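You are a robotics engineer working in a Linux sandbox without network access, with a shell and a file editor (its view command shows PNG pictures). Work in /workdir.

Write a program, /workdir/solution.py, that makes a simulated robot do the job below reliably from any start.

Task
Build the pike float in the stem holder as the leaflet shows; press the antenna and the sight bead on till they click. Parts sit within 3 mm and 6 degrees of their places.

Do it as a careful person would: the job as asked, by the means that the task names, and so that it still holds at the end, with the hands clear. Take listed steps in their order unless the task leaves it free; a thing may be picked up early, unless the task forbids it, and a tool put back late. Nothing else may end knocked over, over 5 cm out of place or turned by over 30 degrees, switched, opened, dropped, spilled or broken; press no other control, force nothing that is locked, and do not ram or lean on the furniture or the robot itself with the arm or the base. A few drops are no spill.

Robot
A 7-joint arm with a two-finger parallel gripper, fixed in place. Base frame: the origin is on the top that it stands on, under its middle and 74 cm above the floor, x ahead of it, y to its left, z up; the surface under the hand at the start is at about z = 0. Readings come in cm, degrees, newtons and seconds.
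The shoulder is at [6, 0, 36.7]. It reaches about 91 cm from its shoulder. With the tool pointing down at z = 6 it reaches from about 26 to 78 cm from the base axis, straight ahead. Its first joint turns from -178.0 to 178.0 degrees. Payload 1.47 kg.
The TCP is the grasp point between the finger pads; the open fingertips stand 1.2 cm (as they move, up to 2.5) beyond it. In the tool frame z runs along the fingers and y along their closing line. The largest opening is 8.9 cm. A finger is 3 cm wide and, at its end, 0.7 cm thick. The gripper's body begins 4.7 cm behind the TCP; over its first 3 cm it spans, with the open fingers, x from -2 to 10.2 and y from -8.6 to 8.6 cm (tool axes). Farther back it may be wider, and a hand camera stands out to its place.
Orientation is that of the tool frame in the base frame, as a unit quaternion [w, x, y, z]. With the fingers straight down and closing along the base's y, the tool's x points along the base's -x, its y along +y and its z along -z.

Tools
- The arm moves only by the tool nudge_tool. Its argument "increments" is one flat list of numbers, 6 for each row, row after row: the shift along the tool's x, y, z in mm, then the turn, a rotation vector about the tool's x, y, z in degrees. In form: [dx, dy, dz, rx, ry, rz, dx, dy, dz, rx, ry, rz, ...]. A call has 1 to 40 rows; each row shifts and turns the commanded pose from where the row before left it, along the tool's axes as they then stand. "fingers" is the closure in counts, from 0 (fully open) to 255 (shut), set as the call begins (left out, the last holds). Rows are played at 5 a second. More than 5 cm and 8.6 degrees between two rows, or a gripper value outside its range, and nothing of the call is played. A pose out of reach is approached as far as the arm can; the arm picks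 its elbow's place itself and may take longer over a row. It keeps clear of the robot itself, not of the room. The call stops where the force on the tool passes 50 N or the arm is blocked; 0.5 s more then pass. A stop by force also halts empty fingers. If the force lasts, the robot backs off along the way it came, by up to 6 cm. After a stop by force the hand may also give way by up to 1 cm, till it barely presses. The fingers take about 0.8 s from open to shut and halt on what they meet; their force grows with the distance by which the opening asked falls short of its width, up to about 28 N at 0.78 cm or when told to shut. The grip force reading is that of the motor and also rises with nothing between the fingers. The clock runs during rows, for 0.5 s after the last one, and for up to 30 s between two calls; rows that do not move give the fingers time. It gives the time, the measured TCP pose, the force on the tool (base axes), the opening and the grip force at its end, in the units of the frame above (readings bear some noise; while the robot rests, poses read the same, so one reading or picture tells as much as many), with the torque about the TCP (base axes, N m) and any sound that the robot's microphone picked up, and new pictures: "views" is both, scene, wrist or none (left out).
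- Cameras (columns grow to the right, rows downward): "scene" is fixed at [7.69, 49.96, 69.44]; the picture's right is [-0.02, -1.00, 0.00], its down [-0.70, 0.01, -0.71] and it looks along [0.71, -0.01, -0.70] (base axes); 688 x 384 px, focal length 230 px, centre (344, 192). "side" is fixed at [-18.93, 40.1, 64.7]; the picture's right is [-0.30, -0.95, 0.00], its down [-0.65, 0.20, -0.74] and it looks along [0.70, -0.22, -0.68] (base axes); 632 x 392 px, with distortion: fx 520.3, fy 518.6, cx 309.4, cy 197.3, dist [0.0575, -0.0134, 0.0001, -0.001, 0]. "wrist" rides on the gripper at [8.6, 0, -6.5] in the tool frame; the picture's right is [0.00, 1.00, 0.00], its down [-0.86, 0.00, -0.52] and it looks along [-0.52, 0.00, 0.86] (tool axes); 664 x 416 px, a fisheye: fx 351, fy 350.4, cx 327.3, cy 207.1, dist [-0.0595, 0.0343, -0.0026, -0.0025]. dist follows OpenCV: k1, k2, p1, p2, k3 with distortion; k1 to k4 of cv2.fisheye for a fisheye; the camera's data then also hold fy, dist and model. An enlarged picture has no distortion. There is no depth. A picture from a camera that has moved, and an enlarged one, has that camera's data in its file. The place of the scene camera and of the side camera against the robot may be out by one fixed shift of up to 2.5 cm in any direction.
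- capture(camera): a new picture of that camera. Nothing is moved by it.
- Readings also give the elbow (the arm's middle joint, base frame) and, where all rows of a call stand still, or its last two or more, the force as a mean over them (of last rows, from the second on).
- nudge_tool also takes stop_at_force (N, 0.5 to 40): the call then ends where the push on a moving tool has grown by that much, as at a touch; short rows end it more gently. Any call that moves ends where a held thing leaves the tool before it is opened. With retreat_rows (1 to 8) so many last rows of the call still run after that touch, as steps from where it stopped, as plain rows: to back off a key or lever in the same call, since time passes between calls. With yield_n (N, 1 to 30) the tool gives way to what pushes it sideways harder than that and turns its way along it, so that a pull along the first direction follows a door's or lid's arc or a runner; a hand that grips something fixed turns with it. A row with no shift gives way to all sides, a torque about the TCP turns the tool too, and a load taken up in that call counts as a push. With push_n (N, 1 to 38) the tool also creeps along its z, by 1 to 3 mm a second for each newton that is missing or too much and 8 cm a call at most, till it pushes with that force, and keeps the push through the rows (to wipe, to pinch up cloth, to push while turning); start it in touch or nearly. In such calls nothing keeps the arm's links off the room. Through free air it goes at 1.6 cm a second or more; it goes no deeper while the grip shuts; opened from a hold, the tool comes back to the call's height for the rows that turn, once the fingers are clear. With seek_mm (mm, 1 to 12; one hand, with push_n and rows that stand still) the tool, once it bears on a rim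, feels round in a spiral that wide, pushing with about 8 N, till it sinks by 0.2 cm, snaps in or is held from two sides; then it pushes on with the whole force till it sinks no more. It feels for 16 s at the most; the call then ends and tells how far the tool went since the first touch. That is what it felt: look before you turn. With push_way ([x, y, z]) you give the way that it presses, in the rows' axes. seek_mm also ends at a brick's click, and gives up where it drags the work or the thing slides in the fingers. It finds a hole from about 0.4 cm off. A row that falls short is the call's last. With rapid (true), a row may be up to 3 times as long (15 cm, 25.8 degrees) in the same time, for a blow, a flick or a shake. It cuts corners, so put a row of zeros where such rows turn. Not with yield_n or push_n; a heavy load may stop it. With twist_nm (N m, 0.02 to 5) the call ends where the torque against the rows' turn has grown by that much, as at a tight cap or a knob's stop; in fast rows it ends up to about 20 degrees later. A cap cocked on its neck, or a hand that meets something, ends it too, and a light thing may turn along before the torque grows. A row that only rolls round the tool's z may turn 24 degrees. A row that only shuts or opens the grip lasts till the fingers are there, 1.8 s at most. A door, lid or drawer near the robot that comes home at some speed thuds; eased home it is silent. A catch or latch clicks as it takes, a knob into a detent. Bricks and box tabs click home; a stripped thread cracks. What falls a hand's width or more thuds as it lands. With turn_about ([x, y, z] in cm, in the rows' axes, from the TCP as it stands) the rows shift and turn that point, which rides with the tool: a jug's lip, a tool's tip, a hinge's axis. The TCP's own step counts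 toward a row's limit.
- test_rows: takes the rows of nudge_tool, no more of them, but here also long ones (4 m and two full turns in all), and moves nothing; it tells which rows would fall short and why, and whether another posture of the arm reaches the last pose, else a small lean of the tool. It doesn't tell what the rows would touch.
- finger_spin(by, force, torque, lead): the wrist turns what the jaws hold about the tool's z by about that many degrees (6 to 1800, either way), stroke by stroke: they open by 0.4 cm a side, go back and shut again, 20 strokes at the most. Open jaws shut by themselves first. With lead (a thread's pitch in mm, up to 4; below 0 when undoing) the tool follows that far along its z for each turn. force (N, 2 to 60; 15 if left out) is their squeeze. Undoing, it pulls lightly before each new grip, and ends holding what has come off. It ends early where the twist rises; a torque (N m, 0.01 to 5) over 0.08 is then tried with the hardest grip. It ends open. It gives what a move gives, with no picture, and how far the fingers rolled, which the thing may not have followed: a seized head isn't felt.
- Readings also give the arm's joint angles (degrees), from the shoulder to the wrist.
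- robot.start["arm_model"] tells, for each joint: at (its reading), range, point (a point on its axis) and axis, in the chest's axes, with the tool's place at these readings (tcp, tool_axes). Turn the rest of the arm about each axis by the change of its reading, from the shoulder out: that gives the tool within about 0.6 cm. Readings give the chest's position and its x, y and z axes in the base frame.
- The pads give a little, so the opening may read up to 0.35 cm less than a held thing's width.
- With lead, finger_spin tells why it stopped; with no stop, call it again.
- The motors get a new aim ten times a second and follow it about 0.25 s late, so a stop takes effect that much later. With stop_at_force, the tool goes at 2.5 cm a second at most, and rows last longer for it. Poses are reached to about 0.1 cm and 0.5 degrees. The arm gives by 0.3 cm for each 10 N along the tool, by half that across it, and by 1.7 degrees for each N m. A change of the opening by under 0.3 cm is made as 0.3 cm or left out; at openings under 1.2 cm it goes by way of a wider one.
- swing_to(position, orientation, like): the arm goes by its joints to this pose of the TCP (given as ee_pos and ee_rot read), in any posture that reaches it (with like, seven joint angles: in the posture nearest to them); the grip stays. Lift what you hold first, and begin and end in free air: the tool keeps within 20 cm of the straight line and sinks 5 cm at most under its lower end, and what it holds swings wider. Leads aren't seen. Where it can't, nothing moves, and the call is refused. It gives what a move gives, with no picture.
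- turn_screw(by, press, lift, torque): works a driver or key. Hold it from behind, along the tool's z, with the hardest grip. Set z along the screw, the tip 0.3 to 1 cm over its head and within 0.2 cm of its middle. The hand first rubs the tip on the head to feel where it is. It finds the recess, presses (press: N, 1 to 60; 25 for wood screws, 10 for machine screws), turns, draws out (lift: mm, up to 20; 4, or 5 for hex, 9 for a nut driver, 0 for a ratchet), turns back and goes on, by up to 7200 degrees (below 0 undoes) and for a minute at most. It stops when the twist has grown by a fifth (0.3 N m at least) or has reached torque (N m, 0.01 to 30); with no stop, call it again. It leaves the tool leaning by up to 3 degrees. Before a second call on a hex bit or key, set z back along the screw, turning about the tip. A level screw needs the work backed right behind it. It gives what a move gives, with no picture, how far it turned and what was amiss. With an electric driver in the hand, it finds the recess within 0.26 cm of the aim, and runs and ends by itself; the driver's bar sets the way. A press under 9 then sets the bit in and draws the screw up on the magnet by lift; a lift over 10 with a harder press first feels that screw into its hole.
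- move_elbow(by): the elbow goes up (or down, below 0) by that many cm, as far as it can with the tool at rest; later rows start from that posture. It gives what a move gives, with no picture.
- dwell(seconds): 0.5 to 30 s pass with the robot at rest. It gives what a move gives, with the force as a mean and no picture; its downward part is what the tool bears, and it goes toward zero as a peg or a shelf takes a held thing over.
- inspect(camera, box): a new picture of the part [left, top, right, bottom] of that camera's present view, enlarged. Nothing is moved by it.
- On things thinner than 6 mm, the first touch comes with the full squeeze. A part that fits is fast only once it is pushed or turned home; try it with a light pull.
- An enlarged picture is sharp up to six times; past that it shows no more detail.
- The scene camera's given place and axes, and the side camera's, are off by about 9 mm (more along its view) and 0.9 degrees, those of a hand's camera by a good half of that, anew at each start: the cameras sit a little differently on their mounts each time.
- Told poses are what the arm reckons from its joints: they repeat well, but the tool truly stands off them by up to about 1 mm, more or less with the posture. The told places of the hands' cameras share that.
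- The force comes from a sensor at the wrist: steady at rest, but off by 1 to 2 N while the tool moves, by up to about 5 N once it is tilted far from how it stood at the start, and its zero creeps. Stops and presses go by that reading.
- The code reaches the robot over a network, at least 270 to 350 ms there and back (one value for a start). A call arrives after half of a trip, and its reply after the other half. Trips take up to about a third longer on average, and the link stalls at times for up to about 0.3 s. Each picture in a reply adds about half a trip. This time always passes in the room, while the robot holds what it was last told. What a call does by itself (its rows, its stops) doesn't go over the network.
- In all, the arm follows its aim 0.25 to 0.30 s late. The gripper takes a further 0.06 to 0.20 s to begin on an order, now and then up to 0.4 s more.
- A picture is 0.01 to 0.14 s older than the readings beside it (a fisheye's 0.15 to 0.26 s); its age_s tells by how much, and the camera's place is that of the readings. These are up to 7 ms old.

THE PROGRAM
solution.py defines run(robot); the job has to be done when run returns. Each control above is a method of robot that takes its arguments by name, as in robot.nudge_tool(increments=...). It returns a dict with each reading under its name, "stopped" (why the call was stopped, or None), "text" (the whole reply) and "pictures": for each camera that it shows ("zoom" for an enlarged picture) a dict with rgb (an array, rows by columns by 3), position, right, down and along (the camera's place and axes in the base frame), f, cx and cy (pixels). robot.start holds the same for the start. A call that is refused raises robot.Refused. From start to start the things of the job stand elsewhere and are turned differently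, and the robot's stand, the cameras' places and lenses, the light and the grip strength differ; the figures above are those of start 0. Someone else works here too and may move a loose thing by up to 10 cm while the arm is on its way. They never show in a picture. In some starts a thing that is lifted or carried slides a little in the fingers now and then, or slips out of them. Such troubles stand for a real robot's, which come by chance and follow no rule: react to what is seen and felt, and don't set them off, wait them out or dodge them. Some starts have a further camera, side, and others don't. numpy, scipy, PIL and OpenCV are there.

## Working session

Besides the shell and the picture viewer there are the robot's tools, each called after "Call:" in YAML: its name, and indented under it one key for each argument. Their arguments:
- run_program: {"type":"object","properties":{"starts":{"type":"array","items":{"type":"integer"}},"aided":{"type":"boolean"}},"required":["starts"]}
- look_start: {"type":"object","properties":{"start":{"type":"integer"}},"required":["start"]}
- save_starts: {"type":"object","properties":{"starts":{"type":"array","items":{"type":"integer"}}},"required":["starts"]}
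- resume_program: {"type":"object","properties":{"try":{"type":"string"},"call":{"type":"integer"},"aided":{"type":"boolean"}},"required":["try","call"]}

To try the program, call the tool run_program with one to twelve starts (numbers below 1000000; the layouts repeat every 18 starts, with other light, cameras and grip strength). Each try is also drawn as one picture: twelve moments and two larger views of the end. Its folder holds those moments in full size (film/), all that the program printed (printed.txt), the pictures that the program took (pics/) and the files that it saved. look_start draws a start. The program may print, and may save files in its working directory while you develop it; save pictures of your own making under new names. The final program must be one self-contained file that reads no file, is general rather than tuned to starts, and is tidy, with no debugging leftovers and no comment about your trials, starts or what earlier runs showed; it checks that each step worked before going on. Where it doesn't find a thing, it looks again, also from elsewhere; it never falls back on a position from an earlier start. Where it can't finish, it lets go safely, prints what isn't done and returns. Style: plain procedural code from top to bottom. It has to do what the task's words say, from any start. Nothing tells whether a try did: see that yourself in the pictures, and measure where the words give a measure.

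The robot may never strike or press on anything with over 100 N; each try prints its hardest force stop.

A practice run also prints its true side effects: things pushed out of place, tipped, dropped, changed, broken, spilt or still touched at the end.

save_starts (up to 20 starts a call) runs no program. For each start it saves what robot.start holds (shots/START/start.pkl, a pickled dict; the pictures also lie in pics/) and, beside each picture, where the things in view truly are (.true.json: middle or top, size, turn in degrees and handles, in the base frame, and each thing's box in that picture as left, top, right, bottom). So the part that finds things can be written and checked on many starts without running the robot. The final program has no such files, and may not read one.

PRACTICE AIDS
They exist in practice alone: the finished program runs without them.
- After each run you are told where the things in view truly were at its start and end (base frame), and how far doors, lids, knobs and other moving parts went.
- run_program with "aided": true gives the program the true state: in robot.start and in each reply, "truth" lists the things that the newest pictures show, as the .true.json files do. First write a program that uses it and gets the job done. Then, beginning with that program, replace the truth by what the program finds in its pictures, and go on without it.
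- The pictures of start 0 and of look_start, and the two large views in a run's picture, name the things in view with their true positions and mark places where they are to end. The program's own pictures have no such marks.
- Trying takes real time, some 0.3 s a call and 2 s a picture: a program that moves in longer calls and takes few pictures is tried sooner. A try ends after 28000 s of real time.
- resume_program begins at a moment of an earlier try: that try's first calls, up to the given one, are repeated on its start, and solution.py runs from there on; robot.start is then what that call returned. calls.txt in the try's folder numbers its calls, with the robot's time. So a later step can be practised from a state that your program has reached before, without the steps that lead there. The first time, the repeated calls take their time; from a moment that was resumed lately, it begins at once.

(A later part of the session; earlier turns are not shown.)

```bash
cd /workdir/dev && cat p6_job.py
```

```text
# ---------------------------------------------------------------- finding and taking a part

def look_at(robot, point, reach, count=2):
    """Enlarged pictures of a point from different sides that give a free sight of it."""
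    options, views = [], []
    for yaw in range(0, 360, 15):
        for short, pitch in [(10, 0), (17, 18), (25, 25)]:
            position, axes = at_height(point - short * heading(yaw), TRAVEL_HEIGHT), tool_axes(yaw, pitch)
            lens = position + axes @ camera["lens"]["position"]
            sight = room(np.linspace(point, lens, 40)[5:])
            cost = 0.1 * pitch - 3 * min(sight, 2.5) - 0.3 * min(room(at_height(lens, 22)), 12)
            if level_distance(np.array([lens, position - 25 * axes[:, 2]]), world["holder"]).max() < WORK_RADIUS - 5:
                options.append((cost + 0.03 * np.linalg.norm(lens - now["position"]), position, axes, yaw))
    rise(robot)
    while len(views) < count and (option := cheapest(options)):
        _, position, axes, yaw = option
        apart = [abs(wrapped(other[3] - yaw)) for other in options]
        options = [(cost + 20 * (angle < 40 + 10 * count), *rest) for (cost, *rest), angle in zip(options, apart) if angle > 35]
        if swing(robot, position, axes):
            carve(capture(robot))
            views.append(zoom(robot, point, reach))
    return views


def failures_at(point):
    """The tool's axes in each of the failed tries to take the present part at this place."""
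    return [axes for centre, axes in world["failures"] if np.linalg.norm(centre - point) < 1]


def find(robot, part):
    """Looks closely at the places where the part seems to be. Returns its likeliest pose, or None."""
    map_room(part)
    found, least = None, 0.6 if part.get("reversible") else 0.42
    enough = least + 0.15
    for spot in world["spots"][part["name"]]:
        views = look_at(robot, at_height(spot, min(part["height"] / 2, 5)), extent(part) + 2.5, 4 if part is BEAD else 2)
        if len(views) < 2:
            continue
        centre, axis, score = fit = match_resting(part, views, spot)
        if 0.15 < score < enough:
            centre, axis, score = max(fit, match_resting(part, views, centre), key=lambda fit: fit[2])
        rivals = [shape for shape in LOOKALIKES if shape is not part] if part is STEEL_RING or part is COLLAR else []
        trust = score - 0.07 * len(failures_at(centre))
        if trust > least and all(match_resting(rival, views, centre)[2] < score for rival in rivals):
            least, found = trust, turn_bead(views, (centre, axis)) if part is BEAD else (centre, axis)
            world["poses"][part["name"]] = found
            if trust > enough:
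                break
        else:
            world["misses"].append((part, spot))
    return found


def upright_pitch(held_axis):
    """The tool's pitch at which a held part stands upright."""
    return bearing([-held_axis[2], -held_axis[0]])


def can_mount(part, held):
    """Whether the hand can hold the part upright, with the fingers not far below it."""
    pitch = upright_pitch(held[1])
    fingers = hand_points(grip_width(part))[0]
    below = np.max((along(part, held, 0) - fingers) @ held[1])
    return -94 < pitch < 30 and abs(held[1][1]) < 0.25 and below < (1.2 if part is COLLAR else 3)


def laying_pitch(held):
    """The tool's pitch that brings the held part as near to upright as the bench allows."""
    return np.clip(wrapped(upright_pitch(held[1]) + 50) - 50, -60, 24)


def handling_cost(part, held):
    """How awkward a hold is: by the pitch needed to mount the part or else by the tilt left on laying it down."""
    pitch, askew = upright_pitch(held[1]), 20 * abs(held[1][1])
    if can_mount(part, held):
        return askew + 0.08 * abs(pitch)
    return askew + 12 + 0.3 * max(abs(wrapped(pitch - laying_pitch(held))) - 50, 0)


def plan_grasp(part, centre, axis):
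    """The best way to take a resting part, or None: its cost, the tool's position and axes, the opening,
    the part's pose in the hand, and whether the hand would touch something else."""
    floor = centre[2] - rest_height(part, axis)
    floor = floor if floor > 0.5 else 0
    map_room(part, floor)
    width, point, options = grip_width(part), along(part, (centre, axis), part["grip"]), []
    yaws = bearing(axis) + np.arange(0, 360, 10 if abs(axis[2]) > 0.97 or part is BEAD else 180)
    clearance = 0.17 if width > 1 else -0.03  # a thin rod is taken with the fingertips brushing the bench
    for slack in (1.4, 0.7):
        hand = hand_points(width + slack)
        for yaw in yaws:
            for pitch in (0, 12, -12, 24, -24, 34, -36, -42, -48, -54):
                axes = tool_axes(yaw, pitch)
                corner = np.clip(pitch / 20, -1, 1) * (point[2] - floor < 1.6)
                depth = (point[2] - floor - clearance - abs(axes[2, 0]) * (1.5 - abs(corner))) / -axes[2, 2]
                if depth < 0:
                    continue
                position = point - axes @ [corner, 0, fingertip(width) - min(depth, 1.2)]
                held = (centre - position) @ axes, axis @ axes
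                if part.get("reversible") and not -130 < upright_pitch(held[1]) < 50:
                    held = held[0], -held[1]
                tightness = crowding(hand, position - np.outer([0, 3.5, 7], axes[:, 2]), axes)
                cost = tightness + (slack < 1) + 0.002 * abs(wrapped(yaw - bearing(point - arm["base"]) - 180))
                cost += handling_cost(part, held)
                for tried in failures_at(centre):
                    cost += 3 * max(np.trace(tried.T @ axes) - 2, 0) + 6 * (tried[:, 1] @ axes[:, 1]) ** 8
                options.append((cost, position, axes, width + slack, held, tightness > 12))
    return cheapest(options)


def holding(part):
    return abs(now["opening"] - grip_width(part) + 0.05) < 0.3


def let_go(robot):
    set_fingers(robot, now["opening"] + 1.2)
    feel(robot, -3 * now["axes"][:, 2])
    rise(robot)
    set_fingers(robot, FULL_OPENING)


def lower_round(robot, part, position):
    """Lowers the open fingers round the part. Tells whether they are deep enough to grip it.

    If they land on something low beside a tall part, they are lifted just clear of that.
    """
    if feel(robot, position - now["position"], 0.15):
        return True
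    short = np.linalg.norm(position - now["position"])
    return short < 0.25 or short < 0.9 and part["height"] > 2.5 and nudge(robot, 0.25 * UP)


def take(robot, part, plan):
    """Picks the part up, after a last look from close by. Returns its pose in the hand, or None."""
    _, position, axes, opening, held, _ = plan
    centre, axis = world["poses"][part["name"]]
    set_fingers(robot, opening)
    if travel(robot, position - 7 * axes[:, 2], axes):
        view = zoom(robot, centre, extent(part) + 1.2)
        seen, _, score = match(part, [view], [(centre, axis)], square_grid(0.6, 7), LEVEL_SHIFT)
        position = position + at_height(seen - centre, 0)
        if score > 0.2 and feel(robot, position - axes[:, 2] - now["position"]):
            bring(robot, np.zeros(3), position - axes[:, 2])
            if lower_round(robot, part, position):
                set_fingers(robot, 0)
                view = zoom(robot, seen, extent(part) + 1.2)
                gripped = match(part, [view], [(seen, axis)], square_grid(0.15, 3), LEVEL_SHIFT)
                held = ((gripped[0] if gripped[2] > 0.3 else seen) - now["position"]) @ now["axes"] * [1, 0, 1], held[1]
                if holding(part) and feel(robot, 4 * UP) and holding(part):
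                    return held
    world["failures"].append((centre, axes))
    let_go(robot)
    return None


def resting_places(part, axis):
    """Places (spot, yaw) to lay down a part whose axis is as given at yaw 0.

    These are free patches of the bench. On its side the crown would roll over on to its dome, so
    it is laid with the dome against the peg board's edge.
    """
    if part is CROWN and axis[2] < 0.6 and "board" in world:
        block, peg = world["board"]
        yaws = bearing(peg - block) + np.array([-90, 90])
        return [(block + share * (peg - block) - 5.4 * heading(yaw), yaw - bearing(axis))
                for yaw in yaws for share in np.linspace(0, 1, 7)]
    spots = at_height(world["holder"], 0) + square_grid(27, 19).reshape(-1, 3)
    return [(spot, yaw) for spot in spots if room(spot) > 4 and level_distance(spot, world["holder"]) < 28
            for yaw in range(0, 360, 30)]


def lay_down(robot, part, held, pitch):
    """Lays the held part down, with the tool at this pitch, where it can be taken again."""
    map_room(part)
    hand, options, descent = hand_points(now["opening"] + 1.2), [], None
    for spot, yaw in resting_places(part, tool_axes(0, pitch) @ held[1]):
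        axes = tool_axes(yaw, pitch)
        position = spot + UP * rest_height(part, axes @ held[1]) - axes @ held[0]
        position[2] = max(position[2], -np.min(hand[0] @ axes[2]), 1.3 - np.min(hand[1] @ axes[2]))
        cost = crowding(hand, [position], axes) - min(room(spot), 10) - min(room(spot + 5 * UP), 10)
        options.append((cost + 0.2 * abs(level_distance(spot, arm["base"]) - 52), position, axes, spot))
    while holding(part) and (option := cheapest(options)):
        _, position, axes, spot = option
        options = [other for other in options if level_distance(other[3], spot) > 8 or other[2][:, 1] @ axes[:, 1] < 0.7]
        if travel(robot, position + UP, axes):
            bring(robot, np.zeros(3), position + UP)
            descent = 1.4
            break
    if holding(part):
        feel(robot, -(descent or now["position"][2]) * UP, 0.1)
        world["spots"][part["name"]] = [at_height(now["position"] + now["axes"] @ held[0], 0)]
    let_go(robot)


def move_aside(robot, part):
    pose = find(robot, part)
    plan = pose and plan_grasp(part, *pose)
    held = plan and take(robot, part, plan)
    if held:
        lay_down(robot, part, held, laying_pitch(held))


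def neighbour(part):
    """A loose part that lies right beside this one, or None."""
    poses = world["poses"]
    gaps = [(np.linalg.norm(poses[other["name"]][0] - poses[part["name"]][0]) - other["radius"] - part["radius"], other)
            for other in PARTS[world["built"] + 1:] if other["name"] in poses]
    gap, other = min(gaps, key=lambda entry: entry[0], default=(np.inf, None))
    return other if gap < 2 else None


# ---------------------------------------------------------------- putting a part on

def receiver(part):
    """The shape that the part goes onto or into, and the height of that shape's top."""
    if part is STEM:
        return HOLE, HOLDER_TOP
    if part is BEAD:
        return ANTENNA, ANTENNA["seat"] + ANTENNA["height"]
    return STEM_TIP, STEM["seat"] + STEM["height"]


def inspect_held(robot, part, held):
    """The part's pose in the hand, measured anew if it has plainly slid between the fingers."""
    centre, axis = now["position"] + now["axes"] @ held[0], now["axes"] @ held[1]
    views = [zoom(robot, centre, extent(part) + 1.2)]
    offsets = square_grid(0.9, 13) @ now["axes"].T[[0, 2, 1]]
    still = match(part, views, [(centre, axis)], square_grid(0.15, 3), LEVEL_SHIFT)
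    slid = match(part, views, [(centre, axis)], offsets, [1, 1, 1, 6])
    if slid[2] < 0.4 or np.linalg.norm(still[0] - centre) < 0.12 and still[2] > slid[2] - 0.2:
        return held
    return (slid[0] - now["position"]) @ now["axes"], slid[1] @ now["axes"]


def viewing_places(part, held, target, axes):
    """Two positions of the loaded hand from which the camera sees the target past the fingers."""
    ahead = held[0][2] + rest_height(part, -held[1]) + 4.5
    places = [target - axes @ [3, side, ahead] for side in (-4, 4)]
    lowest = HOLDER_TOP + 3.5 - (axes @ along(part, held, 0))[2]
    return [at_height(place, max(place[2], lowest)) for place in places]


def plan_mount(part, held, target):
    """The tool's axes that hold the part upright and keep the hand clearest at the holder, or None."""
    map_room(part)
    body, options = hand_points(now["opening"] + 1.2)[1], []
    for turned in range(30, 331, 15):
        axes = tool_axes(bearing(target - arm["base"]) + turned, upright_pitch(held[1]))
        position, places = target - axes @ along(part, held, 0), viewing_places(part, held, target, axes)
        postures = [posture(place, axes) for place in places + [position, position - 4 * UP]]
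        if all(joints is not None for joints in postures) and reachable(places[0], axes):
            cost = crowding((body, body), places + [position], axes) + 0.01 * abs(turned - 180)
            options.append((cost + 0.2 * max(max(joints[3] for joints in postures) - 145, 0), position, axes))
    option = cheapest(options)
    return option and option[2]


def thread(robot, part, held, target):
    """Sets the part's underside on the target, trying places around it until the part slides on."""
    mouth = along(part, held, 0)
    around_it = [0.18 * heading(angle) for angle in range(0, 360, 60)] + [0.36 * heading(angle) for angle in range(0, 360, 30)]
    for offset in [np.zeros(3)] + around_it:
        bring(robot, mouth, target + offset + 0.4 * UP)
        feel(robot, -1.1 * UP, 0.1)
        if not holding(part):
            return False
        depth = target[2] - (now["position"] + now["axes"] @ mouth)[2]
        if depth > 0.45:
            return True
        nudge(robot, UP * (depth + 0.5))
    return False


def mount(robot, part, held):
    """Puts the held part on the float and lets go. Tells whether it got that far."""
    shape, top = receiver(part)
    target = at_height(world["holder"], top)
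    axes = plan_mount(part, held, target)
    if axes is None:
        return False
    first, second = viewing_places(part, held, target, axes)
    if not travel(robot, first, axes) or not holding(part):
        return False
    views = [zoom(robot, target, shape["height"] + 2)]
    if not feel(robot, second - now["position"], 1.0):
        return False
    views.append(zoom(robot, target, shape["height"] + 2))
    pose = target - UP * shape["height"] / 2, UP
    *pose, score = match(shape, views, [pose], square_grid(1.2, 25), [1, 1, 0.05, 1])
    seen = along(shape, pose, shape["height"])
    if score > 0.4 and level_distance(seen, target) < 0.45:
        target = seen
    held = inspect_held(robot, part, held)
    axes = turn(np.degrees(np.cross(axes @ held[1], UP))) @ axes
    adjust(robot, now["position"], axes)
    above = target - axes @ along(part, held, 0) + 1.5 * UP
    if above[2] > now["position"][2]:
        nudge(robot, at_height(now["position"], above[2]) - now["position"])
    feel(robot, at_height(above, now["position"][2]) - now["position"], 1.0)
    feel(robot, above - now["position"])
    if not thread(robot, part, held, target):
        return False
    lowest = part["seat"] - 0.4 - (axes @ along(part, held, 0))[2]
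    feel(robot, UP * (max(lowest, STEM["seat"] + STEM["height"] - 4.2) - now["position"][2]), 0.15)
    let_go(robot)
    return True


def on_float(robot, part):
    """Looks for the part on the float. Returns its pose there, or None."""
    map_room(part)
    seat, axis = seated_pose(part)
    views = look_at(robot, seat, extent(part) + 2)
    if not views:
        return None
    centre, axis, score = match(part, views, [(seat, axis)], square_grid(0.8, 9), [1, 1, 1, 2])
    return (centre, axis) if score > 0.33 and abs(centre[2] - seat[2]) < 0.35 else None


def press(robot):
    """Presses straight down, harder step by step, until there is a click; then takes the load off."""
    start, given = now["position"], np.zeros(3)
    while not now["clicked"] and np.linalg.norm(now["force"]) < 42 and given[2] > -6:
        shift = at_height(0.8 * (start - now["position"]), -0.25)
        given += shift
        if not nudge(robot, shift):
            return
    nudge(robot, -given)


def press_home(robot, part, pose):
    """Presses the part on with the fingertips, shut round the antenna's pin to keep it straight.

    Tells whether it clicked.
    """
    height, opening = part["press"]
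    for turned in (180, 120, 240, 150):
        if now["clicked"] or pose is None:
            break
        touch = along(part, pose, height) + UP * fingertip(opening)
        set_fingers(robot, opening)
        if travel(robot, touch + 1.3 * UP, tool_axes(bearing(touch - arm["base"]) + turned)):
            bring(robot, np.zeros(3), touch + 1.3 * UP)
            if not feel(robot, -1.9 * UP, 0.1) and abs(now["position"][2] - touch[2]) < 0.45:
                nudge(robot, -0.15 * UP)
                set_fingers(robot, 0)
                press(robot)
        let_go(robot)
        pose = on_float(robot, part)
    return now["clicked"] and pose is not None


def add_part(robot, part):
    """Finds, takes and mounts one part, starting over where a step fails. Tells whether it is on."""
    world["failures"], now["clicked"] = [], False
    laid_down = False
    for attempt in range(20):
        if attempt and not laid_down:
            survey_again(robot, part, attempt)
        pose = find(robot, part)
        plan = pose and plan_grasp(part, *pose)
        if plan and plan[-1] and attempt < 4 and neighbour(part):
            move_aside(robot, neighbour(part))
            laid_down = False
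            continue
        held = plan and take(robot, part, plan)
        mounted = held and can_mount(part, held) and mount(robot, part, held)
        laid_down = held and not mounted and holding(part)
        if laid_down:
            hole_unseen = part is BEAD and pose[1][2] > 0.99
            lay_down(robot, part, held, -60 if hole_unseen else laying_pitch(held))
        elif held and not mounted:
            let_go(robot)
        if (mounted or attempt and not pose) and (pose := on_float(robot, part)):
            return "press" not in part or press_home(robot, part, pose)
    return False


def run(robot):
    note(robot.start)
    learn_arm(robot.start)
    learn_camera(robot.start)
    world.clear()
    world.update(built=0, misses=[])
    if find_holder(robot):
        build(robot)
    rise(robot)
    if world["built"] < len(PARTS):
        print("Not put on:", ", ".join(part["name"] for part in PARTS[world["built"]:]))


def build(robot):
    while world["built"] < len(PARTS) and add_part(robot, PARTS[world["built"]]):
        world["built"] += 1
```

```bash
cd /workdir/dev && cat p3_see.py p5_room.py
```

```text
# ---------------------------------------------------------------- pictures

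def learn_camera(start):
    lens = dict(start["pictures"]["wrist"])
    lens["position"] = (lens["position"] - now["position"]) @ now["axes"]
    for axis in ("right", "down", "along"):
        lens[axis] = lens[axis] @ now["axes"]
    camera.update(lens=lens, mount=np.zeros(6), bench=None)


def eye(view):
    return view["position"] + view["tool"] @ camera["mount"][:3]


def project(view, points):
    axes = np.array([view["right"], view["down"], view["along"]]) @ turn(view["tool"] @ camera["mount"][3:]).T
    x, y, z = np.tensordot(axes, points - eye(view), (1, -1))
    if view.get("model") == "fisheye":
        radius = np.hypot(x, y) + 1e-9
        angle = np.minimum(np.arctan2(radius, z), 1.4)
        scale = angle * np.polyval([*view["dist"][::-1], 1], angle ** 2) / radius
    else:
        scale = 1 / np.maximum(z, 1e-3)
    return np.stack([view["f"] * x * scale + view["cx"], view.get("fy", view["f"]) * y * scale + view["cy"]], -1)


def sample(view, image, points):
    """The image's values at a two-dimensional array of points; NaN where they are out of view."""
    pixels = project(view, points).astype(np.float32)
    return cv2.remap(image, pixels, None, cv2.INTER_LINEAR, borderValue=(np.nan,) * 4)


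def pixel_size(view, point):
    return np.linalg.norm(point - eye(view)) / view["f"]


def blurred(image, sigma):
    return cv2.GaussianBlur(image.astype(np.float32), (0, 0), sigma)


def likeness(view, colours):
    """For each pixel, from 0 to 1, how well it has the named colour, or one of several joined by "or"."""
    margins = []
    for colour in colours.split(" or "):
        low, high = np.array(COLOURS[colour], np.float32).T
        margins.append(np.min(np.minimum(view["tint"] - low, high - view["tint"]) / COLOUR_SOFTNESS, axis=2))
    return np.clip(np.max(margins, axis=0) + 0.5, 0, 1)


def develop(view, tool):
    """Adds a smoothed picture and its colours relative to the bench, which shadows hardly alter."""
    wide = view.get("model") == "fisheye"
    view.update(tool=tool, smooth=blurred(view["rgb"], 0.8 if wide else 1.5))
    red, green, blue = np.moveaxis(np.log(view["smooth"] + 6), 2, 0)
    tint = view["tint"] = np.dstack([red - green, blue - green, green])
    if camera["bench"] is None:
        wooden = (abs(tint[..., 0] - 0.27) < 0.2) & (abs(tint[..., 1] + 0.42) < 0.26)
        camera["bench"] = np.median(tint[wooden][:, :2], axis=0)
    tint[..., :2] -= camera["bench"]
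    bench, box = likeness(view, "bench") + 1e-3, (31, 31) if wide else (301, 301)
    tint[..., 2] -= cv2.blur(green * bench, box) / cv2.blur(bench, box)
    if wide:
        rows, columns = np.indices(green.shape) / np.array(green.shape)[:, None, None]
        tint[(rows > 0.63) & (abs(columns - 0.5) > 0.15)] = np.nan  # the open fingers stand here
    return view


def capture(robot):
    return develop(robot.capture(camera="wrist")["pictures"]["wrist"], now["axes"])


def zoom(robot, point, reach):
    """An enlarged picture of what lies within reach of a point."""
    lens, local = dict(camera["lens"], tool=np.eye(3)), (point - now["position"]) @ now["axes"]
    size = np.array(lens["rgb"].shape[1::-1])
    half = int(np.clip(reach / pixel_size(lens, local), 56, size[1] // 2 - 1))
    middle = np.clip(project(lens, local), half, size - half).astype(int)
    box = np.r_[middle - half, middle + half].tolist()
    return develop(robot.inspect(camera="wrist", box=box)["pictures"]["zoom"], now["axes"])


# ---------------------------------------------------------------- fitting shapes to pictures

def facing_frame(axis, sight):
    """Axes for a round shape: towards the camera, sideways and along the shape."""
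    out = unit(sight - axis * (sight @ axis) + 1e-6 * np.roll(axis, 1))
    return np.array([out, np.cross(axis, out), axis])


def outline(shape, axis, sight):
    """Points, from the shape's centre, on the edges that a camera at sight sees, and their normals."""
    frame, profile, slopes = facing_frame(axis, sight), shape["profile"], shape["slopes"]
    far, _, high = frame @ sight
    spacing = max(shape["radius"], shape["height"] / 4) / 9
    points, tangents = [], []
    for i, (radius, height) in enumerate(profile):
        circle = heading(np.linspace(0, 360, int(np.clip(6 * radius / spacing, 16, 48)), endpoint=False))
        beside = slopes[max(i - 1, 0):i + 1, :, None]
        seen = beside[:, 1] * (far * circle[:, 0] - radius) > beside[:, 0] * (high - height)
        circle = circle[seen.any(0) & (shape["creased"][i] | ~seen.all(0)) | (shape is HOLE)]
        points.append(radius * circle + height * UP)
        tangents.append(np.cross(UP, circle))
    grazing = (profile[:-1, 0] + slopes[:, 0] * (high - profile[:-1, 1]) / (slopes[:, 1] + 1e-9)) / far
    for i in np.flatnonzero(abs(grazing) < 1):
        count = int(np.ceil(np.linalg.norm(profile[i + 1] - profile[i]) / spacing))
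        line = np.linspace(profile[i], profile[i + 1], 2 * count + 1)[1::2]
        for side in heading(np.degrees(np.arccos(grazing[i])) * np.array([-1, 1])):
            points.append(line @ [side, UP])
            tangents.append(np.tile(slopes[i] @ [side, UP], (count, 1)))
    points, tangents = np.concatenate(points) @ frame, np.concatenate(tangents) @ frame
    return points, unit(np.cross(points - sight, tangents))


def surfaces(shape, axis, sight):
    """For each colour of the shape, points on it that face a camera at sight."""
    frame, circle, painted = facing_frame(axis, sight), heading(np.arange(0.0, 360, 24)), {}
    for i, paint in enumerate(shape["paints"]):
        start, end = shape["profile"][i:i + 2]
        normals = (circle * shape["slopes"][i, 1] - UP * shape["slopes"][i, 0]) @ frame
        for radius, height in np.linspace(start, end, 2 * int(np.linalg.norm(end - start)) + 3)[1::2] if paint else []:
            points = (circle * radius + UP * height) @ frame
            rays = unit(sight - points)
            facing = np.sum(rays * normals, 1)
            mirrored = 2 * facing * normals[:, 2] - rays[:, 2]
            zones = zip(SHINY[paint], (mirrored > 0.3, mirrored < -0.2)) if paint in SHINY else [(paint, True)]
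            for colour, zone in zones:
                painted.setdefault(colour, []).extend(points[zone & (facing > 0.22)])
    return {paint: np.array(points) for paint, points in painted.items() if points}


def nearest_edges(view, points, normals, window):
    """How far along each normal the picture has an edge, and how clear that edge is (0 to 1)."""
    pixel = pixel_size(view, points.mean(0))
    offsets = pixel * np.arange(-int(2.5 * window / pixel) - 3, int(2.5 * window / pixel) + 4)
    lines = sample(view, view["smooth"], points[:, None] + normals[:, None] * offsets[:, None])
    slope = np.nan_to_num(np.linalg.norm(np.gradient(lines, axis=1), axis=2))
    best = np.argmax((slope * np.exp(-0.5 * (offsets / window) ** 2))[:, 1:-1], axis=1) + 1
    before, peak, after = (slope[np.arange(len(best)), best + i] for i in (-1, 0, 1))
    fraction = np.clip((before - after) / (2 * (before - 2 * peak + after) - 1e-9), -1, 1)
    return offsets[best] + pixel * fraction, peak / (peak + 2.5)


def refine(shape, views, centre, axis, reach, play):
    """Pulls a pose onto the pictures' edges; play is how far it may shift (x, y, z) and lean.

    Returns the pose and the share of the outline that the pictures bear out.
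    """
    first_centre, first_axis = centre, axis
    looseness = np.r_[play[:3], np.radians([play[3]] * 3)]
    finest = max(0.025, 0.8 * pixel_size(views[0], centre))
    for window in np.r_[np.geomspace(max(reach, finest), finest, 10), finest, finest]:
        rows = [np.diag(2 * window / looseness)]
        gaps = [rows[0] @ np.r_[first_centre - centre, np.cross(axis, first_axis)]]
        support = []
        for view in views:
            points, normals = outline(shape, axis, eye(view) - centre)
            gap, clear = nearest_edges(view, centre + points, normals, window)
            weight = clear / np.sqrt(1 + (gap / window) ** 2)
            rows.append(np.c_[normals, np.cross(points, normals)] * weight[:, None])
            gaps.append(gap * weight)
            support.append(np.mean(weight > 0.4))
        step = np.linalg.lstsq(np.vstack(rows), np.concatenate(gaps), rcond=None)[0]
        centre, axis = centre + step[:3], turn(np.degrees(step[3:])) @ axis
    return centre, axis, np.mean(support)


def cue_maps(shape, view, sigma):
    """Pictures of where the view has edges and where it has each of the shape's colours."""
    logarithm = np.log(blurred(view["rgb"], max(sigma, 1)) + 10)
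    edges = max(sigma, 1) * np.linalg.norm(np.concatenate(np.gradient(logarithm, axis=(0, 1)), 2), axis=2)
    colours = {colour for paint in shape["paints"] if paint for colour in SHINY.get(paint, [paint])}
    maps = {colour: blurred(likeness(view, colour), sigma) for colour in colours}
    return edges / (edges + 0.12), maps


def rate(shape, view, cues, centres, axis):
    """For each of the centres, how much edge lies on the outline and how well the colours agree."""
    def mean(image, points):
        return np.nan_to_num(sample(view, image, centres[:, None] + points)).mean(1)

    sight = eye(view) - centres.mean(0)
    painted = surfaces(shape, axis, sight)
    colours = [mean(cues[1][paint], points) for paint, points in painted.items()] or [np.ones(len(centres))]
    shares = [np.sqrt(len(points)) for points in painted.values()] or [1]
    return mean(cues[0], outline(shape, axis, sight)[0]), np.average(colours, 0, shares)


def match(shape, views, poses, offsets, play):
    """The best fit of a shape near any of the poses: its centre, its axis and a score from 0 to 1."""
    offsets = offsets.reshape(-1, 3)
    step = np.linalg.norm(offsets[1] - offsets[0])
    cues = [cue_maps(shape, view, 0.4 * step / pixel_size(view, poses[0][0])) for view in views]
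    trials = []
    for centre, axis in poses:
        edges, colours = np.mean([rate(shape, *seen, centre + offsets, axis) for seen in zip(views, cues)], axis=0)
        merit = edges * (colours + 0.3)
        trials.append((merit.max(), centre + offsets[merit.argmax()], axis))
    fits = []
    cues = [cue_maps(shape, view, 0.5) for view in views]
    for _, centre, axis in sorted(trials, key=lambda trial: -trial[0])[:min(4 + len(trials) // 25, 16)]:
        freedom = play if abs(axis[2]) > 0.99 or play is LEVEL_SHIFT else [*play[:3], max(play[3], 10)]
        centre, axis, support = refine(shape, views, centre, axis, step, freedom)
        colours = np.mean([rate(shape, *seen, centre[None], axis)[1] for seen in zip(views, cues)])
        fits.append((centre, axis, support * colours))
    return max(fits, key=lambda fit: fit[2])


def match_tilted(part, views, spot, tilts, floors, shifts=(0,)):
    """Fits a part near a spot at each tilt, on each floor and at each shift along its own axis.

    A fit that leans oddly or sinks into the bench gets a lower score.
    """
    poses = []
    for tilt in tilts:
        yaws = range(0, 180 if part.get("reversible") and tilt == 90 else 360, 5 if part is STEM else 20)
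        for axis in (leaning(tilt, yaw) for yaw in (yaws if 0 < tilt < 180 else [0])):
            poses += [(at_height(spot + shift * axis, floor + rest_height(part, axis)), axis)
                      for floor in floors for shift in shifts]
    offsets = square_grid(3.2, 19) if part["radius"] > 2 else square_grid(1.4, 15)
    centre, axis, score = match(part, views, poses, offsets, [1, 1, 0.5, 0.3])
    lean = abs(np.degrees(np.arccos(np.clip(axis[2], -1, 1))) - np.array(tilts)).min()
    sunk = max(rest_height(part, axis) - centre[2], 0)
    return centre + sunk * UP, axis, score - 0.01 * lean - max(sunk - 0.2, 0)


def match_resting(part, views, spot):
    """Fits a part near a spot, resting on something flat or, failing that, leaning on something."""
    floors = [0, BOARD_TOP]
    floors += [HOLDER_TOP] * int(level_distance(spot, world["holder"]) < 4)
    floors += [BLOCK_TOP] * int("board" in world and level_distance(spot, world["board"][0]) < 3)
    fit = match_tilted(part, views, spot, part["tilts"], floors)
    if part is STEM and (fit[1][2] < 0.9 or fit[2] < 0.4):
        *pose, score = match_tilted(part, views, spot, part["propped"], [0], (-3, 0, 3))
    elif part is not STEM and "propped" in part and 0.15 < fit[2] < 0.85:
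        *pose, score = match_tilted(part, views, spot, part["propped"], [0, 0.6])
    else:
        return fit
    return (*pose, score - 0.1) if score - 0.1 > fit[2] else fit


def turn_bead(views, pose):
    """The pose of the bead, which can rest at any tilt, turned to where the views show its dark hole."""
    ball, radius = along(BEAD, pose, BEAD["grip"]), BEAD["grip"]
    axes = np.concatenate([leaning(tilt, np.arange(0, 360, 3)) for tilt in range(50, 180, 3)])
    across = unit(np.cross(axes, UP))
    circle = heading(np.arange(0, 360, 30))[:, :2] @ np.stack([across, np.cross(axes, across)], 1)
    contrast = 0
    for view in views:
        red = np.log(view["smooth"][..., 0] + 6)
        hole = sample(view, red, ball - (radius - 0.1) * axes[:, None] + 0.13 * circle)
        face = sample(view, red, ball - radius * axes[:, None] + 0.55 * circle)
        contrast += np.nan_to_num(face.min(1) - hole.mean(1)) * (axes @ unit(ball - eye(view)) > 0.2)
    if contrast.max() < 0.25:
        return pose
    axis = axes[contrast.argmax()]
    return refine(BEAD, views, ball + axis * (BEAD["height"] / 2 - radius), axis, 0.1, [1, 1, 0.5, 10])[:2]


# ---------------------------------------------------------------- keeping clear of things

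def height_map(leaving_out):
    """How high things stand on the bench, but for one part."""
    grid = world["grid"]

    def distance(point):
        return level_distance(grid, point)

    def add(footprint, top):
        heights[footprint] = np.maximum(heights[footprint], top)

    levels = np.cumprod(world["solid"], axis=0).sum(0)
    heights = np.array([0] + LEVELS[1:] + LEVELS[-1:])[levels]
    poses = [(part, world["poses"][part["name"]]) for part in PARTS[world["built"]:] if part["name"] in world["poses"]]
    for part, (centre, _) in poses:
        if part is leaving_out:
            heights[distance(centre) < min(extent(part), 3.3) + 0.9] = 0
    slope = np.minimum(1 + 2.9 * CELL * cv2.distanceTransform(world["bulky"], cv2.DIST_L2, 5), 26.5)
    heights = np.where(world["bulky"], slope, heights)
    add(distance(world["holder"]) > WORK_RADIUS + 0.5, np.inf)
    add(distance(world["holder"]) < 4.0, HOLDER_TOP)
    if "board" in world:
        block, peg = world["board"]
        length, width = np.moveaxis((grid - block) @ turn([0, 0, bearing(peg - block)]), 2, 0)[:2]
        add((abs(length - 8) < 11.4) & (abs(width) < 4.1), BOARD_TOP)
        add((abs(length) < 2.1) & (abs(width) < 2.1), BLOCK_TOP)
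        add((abs(abs(length - 12) - 4) < 0.4) & (abs(width) < 0.4), 4.0)
    for part, (centre, axis) in poses + [(part, seated_pose(part)) for part in PARTS[:world["built"]]]:
        for radius, height in part["profile"] if part is not leaving_out else []:
            point = centre + height * axis
            add(distance(point) < radius + 0.1, point[2] + radius * np.hypot(axis[0], axis[1]))
    return heights


def map_room(leaving_out=None, floor=0.0):
    """Notes, for each half cm of height, how far each place is from anything that reaches up there."""
    heights = height_map(leaving_out)
    layers = [(heights > max(level, floor + 0.3)).astype(np.uint8) for level in np.arange(-0.5, 28, 0.5)]
    world["room"] = CELL * np.clip([cv2.distanceTransform(1 - layer, cv2.DIST_L2, 5)
                                    - cv2.distanceTransform(layer, cv2.DIST_L2, 5) for layer in layers], -99, 99)


def room(points):
    """The least distance of any of the points from an obstacle; below zero inside one."""
    cells = np.round((points - world["grid"][0, 0]) / [CELL, CELL, 0.5]).astype(int).reshape(-1, 3)
    x, y, z = np.clip(cells, 0, [MAP_CELLS - 1, MAP_CELLS - 1, len(world["room"]) - 1]).T
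    return world["room"][z, x, y].min()


def box_points(x, y, z, spacing):
    sides = [np.linspace(low, high, int(abs(high - low) / spacing) + 2) for low, high in (x, y, z)]
    return np.stack(np.meshgrid(*sides), -1).reshape(-1, 3)


def hand_points(opening):
    """Points that fill the fingers, and points that fill the rest of the hand, in the tool's axes."""
    half, tip = opening / 2, fingertip(opening)
    finger = np.vstack([box_points((-1.5, 1.5), (half, half + 0.7), (tip, tip - 2.3), 0.8),
                        box_points((-1.5, 1.5), (half, half + 1.6), (tip - 2.3, -2), 1.2)])
    body = [box_points((-1.6, 1.6), (-half - 4.2, half + 4.2), (-2, -4.7), 1.8),
            box_points((-4, 4), (-6.5, 6.5), (-5.5, -11), 2.5),
            box_points((2, 10.4), (-2, 2), (-4.7, -10), 2.5),
            box_points((-7.5, 5), (-5, 5), (-11, -28), 4)]
    return np.vstack([finger, finger * [1, -1, 1]]), np.vstack(body)


def crowding(hand, positions, axes):
    """A cost that grows as the hand, at any of the positions, comes near things or the bench."""
    fingers, body = (np.array(positions)[:, None] + points @ axes.T for points in hand)
    tightness = np.maximum([1.0 - room(fingers), 2.0 - room(body), 2.0 - body[..., 2].min()], 0)
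    return np.sum(tightness ** 2 * [12, 3, 3])


def reachable(position, axes):
    """Whether the arm can come down to this pose from free air, with no joint flipping over and its wrist clear."""
    above, body = at_height(position - 7 * axes[:, 2], TRAVEL_HEIGHT), hand_points(0)[1]
    if min(room(above + body @ turned.T) for turned in (axes, levelled(axes))) < 0.5:
        return False
    postures = [posture(place, axes) for place in (position, at_height(position, TRAVEL_HEIGHT), above)]
    postures.append(roomy(above, levelled(axes))[1])
    if any(joints is None for joints in postures) or np.ptp(postures, axis=0).max() > 170:
        return False
    wrist = forward(postures[0])[2][5]
    return wrist[2] > 24 or wrist[2] > 8 and room(wrist - 6.5 * UP) > 6


def cheapest(options):
    """Of options (cost, position, axes, ...), the cheapest reachable one, or None."""
    return next((option for option in sorted(options, key=lambda option: option[0]) if reachable(*option[1:3])), None)
```

```bash
cd /workdir/dev && cat p4_survey.py hook.py lg.sh t52.py x5.py mkx.sh
```

```text
# ---------------------------------------------------------------- surveying the bench

def averaged(image, mask):
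    return cv2.filter2D(np.nan_to_num(image), -1, np.float32(mask / mask.sum()))


def around(image, inner, outer):
    """The mean of a map over the ring between two radii around each cell."""
    cells = int(outer / CELL) + 1
    distance = np.linalg.norm(square_grid(cells * CELL, 2 * cells + 1), axis=2)
    return averaged(image, (distance >= inner) & (distance <= outer))


def peaks(score, grid, least, doubted=()):
    """The places of a map's distinct peaks, the highest first; each doubt cast on a place lowers its peak."""
    found = (score == ndimage.maximum_filter(score, int(4 / CELL))) & (score > least)
    places, heights = grid[found], score[found]
    for place in doubted:
        heights[level_distance(places, place) < 1.5] *= 0.5
    order = np.argsort(-heights)
    return places[order[heights[order] > 0.33 * heights.max(initial=0)]]


def bench_grid(middle):
    return at_height(middle, 0) + square_grid(CELL * (MAP_CELLS - 1) / 2, MAP_CELLS)


def holder_spot(views, least):
    """The place that looks most like a small dark-wood block with a hole in it and grey tabs beside it."""
    grid = bench_grid(np.mean([eye(view) + 25 * view["along"] for view in views], axis=0)) + UP * HOLDER_TOP
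    total = count = 0
    for view in views:
        cues = np.dstack([likeness(view, "dark wood"), likeness(view, "grey"), view["tint"][..., 2]])
        wood, grey, light = np.moveaxis(sample(view, cues, grid), 2, 0)
        block = np.maximum(around(wood, 1.2, 2.7) - around(wood, 4.8, 6.0), 0) * (around(grey, 5.5, 7.0) < 0.3)
        hole = np.clip(around(light, 1.0, 2.0) - around(light, 0, 0.45), 0, 1)
        total += ndimage.maximum_filter(block * hole * np.clip(around(grey, 3.3, 5.2) / 0.1, 0.4, 1), 5)
        count += np.isfinite(wood)
    return peaks(blurred(total / (count + 0.5), 2), grid, least)[:1]


def calibrate(views, spot):
    """Finds the holder's hole and the camera's true mount from pictures of the hole taken from all sides."""
    sightings = []
    for view in views:
        centre, _, score = match(HOLE, [view], [(spot, UP)], square_grid(2.0, 33), LEVEL_SHIFT)
        if score > 0.6:
            sightings.append((view, project(view, centre)))

    def misses(unknowns):
        camera["mount"], hole = unknowns[:6], at_height(unknowns[6:], HOLDER_TOP)
        gaps = [(project(view, hole) - pixel) * pixel_size(view, hole) / 0.02 for view, pixel in sightings]
        return np.concatenate(gaps + [unknowns[:6] / 0.45])

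    solution = least_squares(misses, np.r_[np.zeros(6), spot[:2]], loss="cauchy", f_scale=3).x
    if np.sum(abs(misses(solution)[:-6]) < 5) < 14:
        camera["mount"] = np.zeros(6)
        return None
    return at_height(solution[6:], HOLDER_TOP)


def carve(view):
    """Clears from the obstacle map all the space through which the view sees the bench."""
    bench, wood = likeness(view, "bench"), likeness(view, WOOD)
    for solid, level in zip(world["solid"], LEVELS):
        solid &= ~(sample(view, wood if level > HOLDER_TOP else bench, world["grid"] + UP * level) > 0.7)


def bulky_things(views):
    """Where something broad, like a leaning leaflet or a wall, hides the bench from most views."""
    wood = np.array([sample(view, likeness(view, WOOD), world["grid"]) for view in views])
    hidden = blurred(np.nansum(wood, axis=0) / (np.isfinite(wood).sum(0) + 0.01), 1) < 0.6
    for operation, size in [(cv2.MORPH_OPEN, 3), (cv2.MORPH_CLOSE, 5), (cv2.MORPH_OPEN, 45), (cv2.MORPH_CLOSE, 45)]:
        hidden = cv2.morphologyEx(hidden.astype(np.uint8), operation, cv2.getStructuringElement(cv2.MORPH_ELLIPSE, (size, size)))
    return hidden


def colour_maps(part, views, height):
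    """For each view, maps of where it shows the part's colour, and where wood, at this height."""
    for view in views:
        cues = np.dstack([likeness(view, part["colour"]), likeness(view, WOOD)])
        yield np.moveaxis(sample(view, cues, world["grid"] + UP * height), 2, 0)


def blob_map(part, views, radius, heights):
    """Where the views show, at these heights, a blob of the part's colour with wood around it."""
    total = count = 0
    for height in heights:
        for colour, wood in colour_maps(part, views, height):
            blob = around(colour, 0.3 * (radius > 0.65), radius) - around(colour, radius + 0.3, radius + 0.8)
            total += np.maximum(blob, 0) * around(wood, radius + 0.6, radius + 1.6) ** 2
            count += np.isfinite(colour)
    return total / (count + len(heights))


def rod_map(part, views, height):
    """Where the views show the part lying at this height as a rod with wood on both sides."""
    maps = np.array(list(colour_maps(part, views, height)))
    colour, wood = np.nansum(maps, axis=0) / (np.isfinite(maps).sum(0, dtype=np.float32) + 1)
    best = 0
    for yaw in range(0, 180, 4):
        length, width, _ = np.moveaxis(square_grid(32 * CELL, 65) @ turn([0, 0, yaw]), 2, 0)
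        rod, left, right = ((abs(length) < part["height"] / 2) & (abs(width - side) < 0.25) for side in (0, -1.2, 1.2))
        best = np.maximum(best, averaged(colour, rod) * averaged(wood, left) * averaged(wood, right))
    return best


def part_spots(part, views):
    """The places in the work area that look most like the part, standing or lying."""
    if part is STEM:
        scores = [blob_map(part, views, 0.25, [6, 9, 12, 15])]
        scores += [rod_map(part, views, height) - 0.2 for height in (0.5, 1.4, 2.3)]
    elif part is ANTENNA:
        scores = [blob_map(part, views, part["radius"], [2, 4.5, 5.5])]
        scores += [rod_map(part, views, height) - 0.3 for height in (0.6, 1.6)]
    else:
        scores = [blob_map(part, views, part["radius"], [0.75 * part["height"]])]
    distance = level_distance(world["grid"], world["holder"])
    score = blurred(np.max(scores, axis=0), 1) * (distance > 3.2) * (distance < WORK_RADIUS - 3)
    return peaks(score, world["grid"], 0.03, [spot for other, spot in world["misses"] if other is part])


def map_bench(views):
    """Builds the obstacle map from survey pictures and notes where the loose parts seem to be."""
    world.update(grid=bench_grid(world["holder"]),
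                 solid=np.ones((len(LEVELS), MAP_CELLS, MAP_CELLS), bool), spots={}, poses={})
    world["bulky"] = bulky_things(views)
    for view in views:
        carve(view)
    for part in PARTS[world["built"]:]:
        spots = world["spots"][part["name"]] = part_spots(part, views)[:6]
        if len(spots):
            seeing = [view for view in views if np.isfinite(sample(view, view["tint"], spots[None, :1])).all()]
            nearest = sorted(seeing, key=lambda view: pixel_size(view, spots[0]))[:4]
            if nearest:
                world["poses"][part["name"]] = match_resting(part, nearest, spots[0])[:2]
    if "board" not in world and STEM["name"] in world["poses"] and ANTENNA["name"] in world["poses"]:
        world["board"] = [at_height(world["poses"][part["name"]][0], 0) for part in (STEM, ANTENNA)]


def tour(robot, middle, twist=0):
    """Takes the camera to places around a point, looking across it and outwards; yields at each."""
    rise(robot)
    for yaw, ahead, aside, pitch in [(45, -6, 9, 0), (135, -6, -9, 0), (225, -6, 9, 0), (315, -6, -9, 0),
                                     (315, 9, 0, -8), (225, 9, 0, -8), (135, 9, 0, -8), (45, 9, 0, -8)]:
        yaw += bearing(middle - arm["base"]) + twist
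        position = at_height(middle + ahead * heading(yaw) + aside * heading(yaw + 90), TRAVEL_HEIGHT + 2)
        if swing(robot, position, tool_axes(yaw, pitch)):
            yield


def study_holder(robot, spot):
    """Surveys the bench from around the holder and calibrates the camera on it. Tells whether it is the holder."""
    for _ in range(2):
        views, closeups = [], []
        for _ in tour(robot, spot):
            views.append(capture(robot))
            closeups.append(zoom(robot, spot, 4.5))
        spots = holder_spot(views, 0.13) if views else []
        if not len(spots):
            return False
        spot, previous = spots[0], spot
        if np.linalg.norm(spot - previous) < 2.5:
            break
    for yaw in bearing(spot - arm["base"]) + np.array([45, 135, 225, 315]):
        if swing(robot, at_height(spot - 2 * heading(yaw), 21), tool_axes(yaw)):
            closeups.append(zoom(robot, spot, 4.5))
    world["holder"] = calibrate(closeups, spot)
    if world["holder"] is None:
        return False
    world.pop("board", None)
    map_bench(views)
    return sum(part["name"] in world["poses"] for part in (CROWN, ANTENNA, BEAD)) > 1


def find_holder(robot):
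    """Looks for the holder from high up, first where the scene camera is aimed and then to either side."""
    scene = robot.start["pictures"]["scene"]
    aim = np.array(scene["position"]) - np.array(scene["along"]) * scene["position"][2] / scene["along"][2]
    outwards = unit(at_height(now["position"] - arm["base"], 0))
    nudge(robot, at_height(arm["base"] + 32 * outwards, 40) - now["position"])
    for least in (0.1, 0.05):
        for direction in bearing(aim - arm["base"]) + np.array([0, 30, -30, 60, -60]):
            position = at_height(arm["base"] + 32 * heading(direction), 40)
            views = [capture(robot) for yaw in (45, -45) if swing(robot, position, tool_axes(direction + yaw))]
            if views and any(study_holder(robot, spot) for spot in holder_spot(views, least)):
                return True
    return False


def survey_again(robot, part, attempt):
    """Maps the bench anew, each time from other places, leaning towards where the part was last seen."""
    lean = world["poses"].get(part["name"], [world["holder"]])[0] - world["holder"]
    lean = unit(lean) * min(np.linalg.norm(lean), 8) if attempt % 2 == 0 else 6 * heading(130.0 * attempt)
    views = [capture(robot) for _ in tour(robot, world["holder"] + lean, 15 * (attempt % 3 - 1))]
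    if views:
        map_bench(views)




# ================================================================ DEV HOOK
import pickle as _pk, time as _tm, traceback as _tb
_LOG = open("log.txt", "w"); _DEPTH = [0]; _TRUTH = {}; _CALL = [0]; _CLOCK = [0.0]; _REC = []
np.set_printoptions(suppress=True, precision=2, linewidth=200)
def _log(*a):
    _LOG.write("%4d %6.1f " % (_CALL[0], _CLOCK[0]) + "  " * _DEPTH[0] + " ".join(str(x) for x in a) + "\n"); _LOG.flush()
def _fmt(x):
    if isinstance(x, dict): return x.get("name", "view" if "rgb" in x else "shape")
    if isinstance(x, np.ndarray):
        if x.shape == (3, 3):
            return "R(yaw %.0f pitch %.1f)" % (bearing(x[:, 1]) - 90, bearing([-x[2, 2], -x[2, 0]]))
        return str(x) if x.size <= 12 else "arr%s" % (x.shape,)
    if isinstance(x, (list, tuple)): return "(" + ", ".join(_fmt(y) for y in x[:6]) + ")"
    if isinstance(x, (float, np.floating)): return "%.2f" % x
    if isinstance(x, _Proxy): return ""
    return str(x)
def _true(part):
    t = _TRUTH.get("float stem" if part is STEM else part.get("name"))
    return "" if t is None else "TRUE %s tilt %s" % (t["centre"], t.get("tilt"))
class _Proxy:
    def __init__(s, r): s._r = r; s.start = r.start; s.Refused = r.Refused
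    def __getattr__(s, name):
        f = getattr(s._r, name)
        def g(**k):
            _CALL[0] += 1
            try: r = f(**k)
            except s._r.Refused as e:
                _log("REFUSED", name, e); raise
            _CLOCK[0] = r.get("clock", _CLOCK[0])
            for t in r.get("truth", []) or []: _TRUTH[t["name"]] = t
            if "ee_pos" in r:
                heard = [l for l in r["text"].split("\n") if not l.startswith(("clock", "ee_", "ft_force", "moment", "opening", "finger_force", "joint angles", "elbow", "joints allow", "chest", "mean force", "stopped"))]
                _log("-", name[:5], r["ee_pos"], "F", r["ft_force"], "op", r["opening"], ("STOP " + r["stopped"][:90]) if r["stopped"] else "", [h[:90] for h in heard] or "")
            return r
        return g
def _wrap(name, show=True):
    f = globals()[name]
    def g(*a, **k):
        t = _tm.process_time()
        if name == "add_part": _pk.dump(({k: v for k, v in world.items() if k not in ("room", "grid")}, camera, arm), open("state_%d_%04d.pkl" % (world["built"], _CALL[0]), "wb"))
        if show: _log(">", name, *[_fmt(x) for x in a])
        _DEPTH[0] += 1
        try: r = f(*a, **k)
        finally: _DEPTH[0] -= 1
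        part = next((x for x in a if isinstance(x, dict) and "name" in x), None)
        _log("<", name, "" if show else _fmt(a[0]) if a else "", _fmt(r), _true(part) if part else "", "cpu %.1f" % (_tm.process_time() - t))
        if name == "match" and "model" not in a[1][0] or name == "match" and a[1][0].get("model") != "fisheye":
            if a[0] is not HOLE or len(a[1]) > 1:
                ims = []
                for v in a[1]:
                    im = v["rgb"].copy(); P, _ = outline(a[0], r[1], eye(v) - r[0])
                    for u in np.clip(project(v, r[0] + P), -999, 9999): cv2.circle(im, tuple(int(x * 16) for x in u), 20, (0, 255, 255), -1, cv2.LINE_AA, 4)
                    ims.append(cv2.resize(im, (400, 400), interpolation=cv2.INTER_AREA))
                im = np.hstack(ims); cv2.putText(im, "%d %s %.2f" % (_CALL[0], _fmt(a[0]), r[2]), (4, 18), 0, 0.6, (255, 255, 255), 2)
                _REC.append(0); cv2.imwrite("m_%04d_%03d.jpg" % (_CALL[0], len(_REC)), im[..., ::-1])
        if name == "map_bench":
            for p in PARTS[world["built"]:]: _log("  spots", p["name"], _fmt([s[:2] for s in world["spots"][p["name"]]]), _fmt(world["poses"].get(p["name"])), _true(p))
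        if name in ("inspect_held", "take") and r and part:
            t = _TRUTH.get("float stem" if part is STEM else part["name"])
            if t: _log("  inhand err", (np.array(t["centre"]) - now["position"]) @ now["axes"] - r[0], "tilt", t.get("tilt"), "est %.0f" % np.degrees(np.arccos((now["axes"] @ r[1])[2])))
        if name == "calibrate": _log("  mount", camera["mount"])
        if name in ("find", "take", "mount", "on_float") and not r: print(_CALL[0], name, "failed", part["name"])
        return r
    globals()[name] = g
for _n in "find_holder study_holder survey_again find take lay_down mount thread press on_float press_home add_part inspect_held".split(): _wrap(_n)
for _n in "match calibrate holder_spot map_bench plan_grasp plan_mount".split(): _wrap(_n, False)
_develop = develop
_VIEWS = []
def develop(view, tool):
    _VIEWS.append((_CALL[0], {k: v for k, v in view.items() if k != "rgb"}, cv2.imencode(".png", view["rgb"])[1], tool, now["position"], dict(_TRUTH)))
    return _develop(view, tool)
_run = run
def run(robot):
    for t in robot.start.get("truth", []) or []: _TRUTH[t["name"]] = t
    try: _run(_Proxy(robot))
    except Exception:
        _log(_tb.format_exc()); print(_tb.format_exc()[-1200:])
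    finally:
        _pk.dump((_VIEWS, {k: camera.get(k) for k in ("mount", "bench")}, world.get("holder")), open("views.pkl", "wb"))
        print("built", world.get("built"), "calls", _CALL[0], "clock", _CLOCK[0], "cpu %.0f" % _tm.process_time())

def _restore(robot, path):
    w, c, a = _pk.load(open(path, "rb"))
    world.update(w, grid=bench_grid(w["holder"])); camera.update(c); arm.update(a)
    note(robot.dwell(seconds=0.5))
#!/bin/bash
# lg.sh run from to
awk -v a=$2 -v b=$3 '$1>=a && $1<=b' /workdir/runs/$1/log.txt | grep -v "> \(find\|take\|add_p\|on_f\|insp\|mount\|thread\|lay_d\)" | sed 's/ cpu [0-9.]*$//; s/the force on the tool changed by as much.*/touch/; s/   */ /g' | cut -c1-${4:-170}
import os; os.environ['OMP_NUM_THREADS']='1'
exec(open('rv.py').read())
import sys,multiprocessing as mp
cv2.setNumThreads(1)
BY={p['name']:p for p in PARTS}
def job(d):
    out=[]
    L=open(d+'/log.txt').read().split('\n')
    for f in sorted(glob.glob(d+'/state_*.pkl')):
        w,c,a=pickle.load(open(f,'rb')); world.clear(); world.update(w,grid=bench_grid(w['holder']),failures=[]); camera.update(c); arm.update(a)
        part=PARTS[world['built']]; c0=int(f[-8:-4])
        for i,l in enumerate(L):
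            m=re.match(r'\s*(\d+)\s+[\d.]+\s+< find  \(\[(.*?)\], \[(.*?)\]\)',l)
            if m and int(m[1])>=c0:
                C,A=np.array(m[2].split(),float),unit(np.array(m[3].split(),float)); old=re.search(r'plan_grasp .*? \(([\d.]+),.*R\((.*?)\)',L[i+1])
                now['opening']=grip_width(part); world['poses'][part['name']]=(C,A); p=plan_grasp(part,C,A)
                if p is None or not old or p[0]>float(old[1])+2:
                    out.append('%s %s old %s new %s'%(d[14:],part['name'],old and old.groups(),p and (round(p[0],1),round(bearing(p[2][:,1])-90),round(bearing([-p[2][2,2],-p[2][2,0]])))))
                if p and can_mount(part,p[4]) and plan_mount(part,p[4],at_height(world['holder'],receiver(part)[1])) is None: out.append('%s %s NO MOUNT'%(d[14:],part['name']))
                break
    return out
ds=sum([sorted(glob.glob('/workdir/runs/%s*'%a)) for a in sys.argv[1].split(',')],[])
with mp.Pool(2) as p:
    for r in p.imap(job,ds):
        if r: print('\n'.join(r),flush=True)
print('done',len(ds))

import glob as _g
def _run(robot):
    _restore(robot, sorted(_g.glob("/workdir/runs/028_start116/state_5*.pkl"))[0])
    let_go(robot)
    add_part(robot, CROWN)
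#!/bin/bash
# mkx.sh experiment.py : builds solution.py with the experiment's _run
cd /workdir/dev
cat p1_head.py p2_move.py p3_see.py p4_survey.py p5_room.py p6_job.py hook.py $1 > ../solution.py
python3 -c "import ast;ast.parse(open('/workdir/solution.py').read())" && wc -l ../solution.py
```

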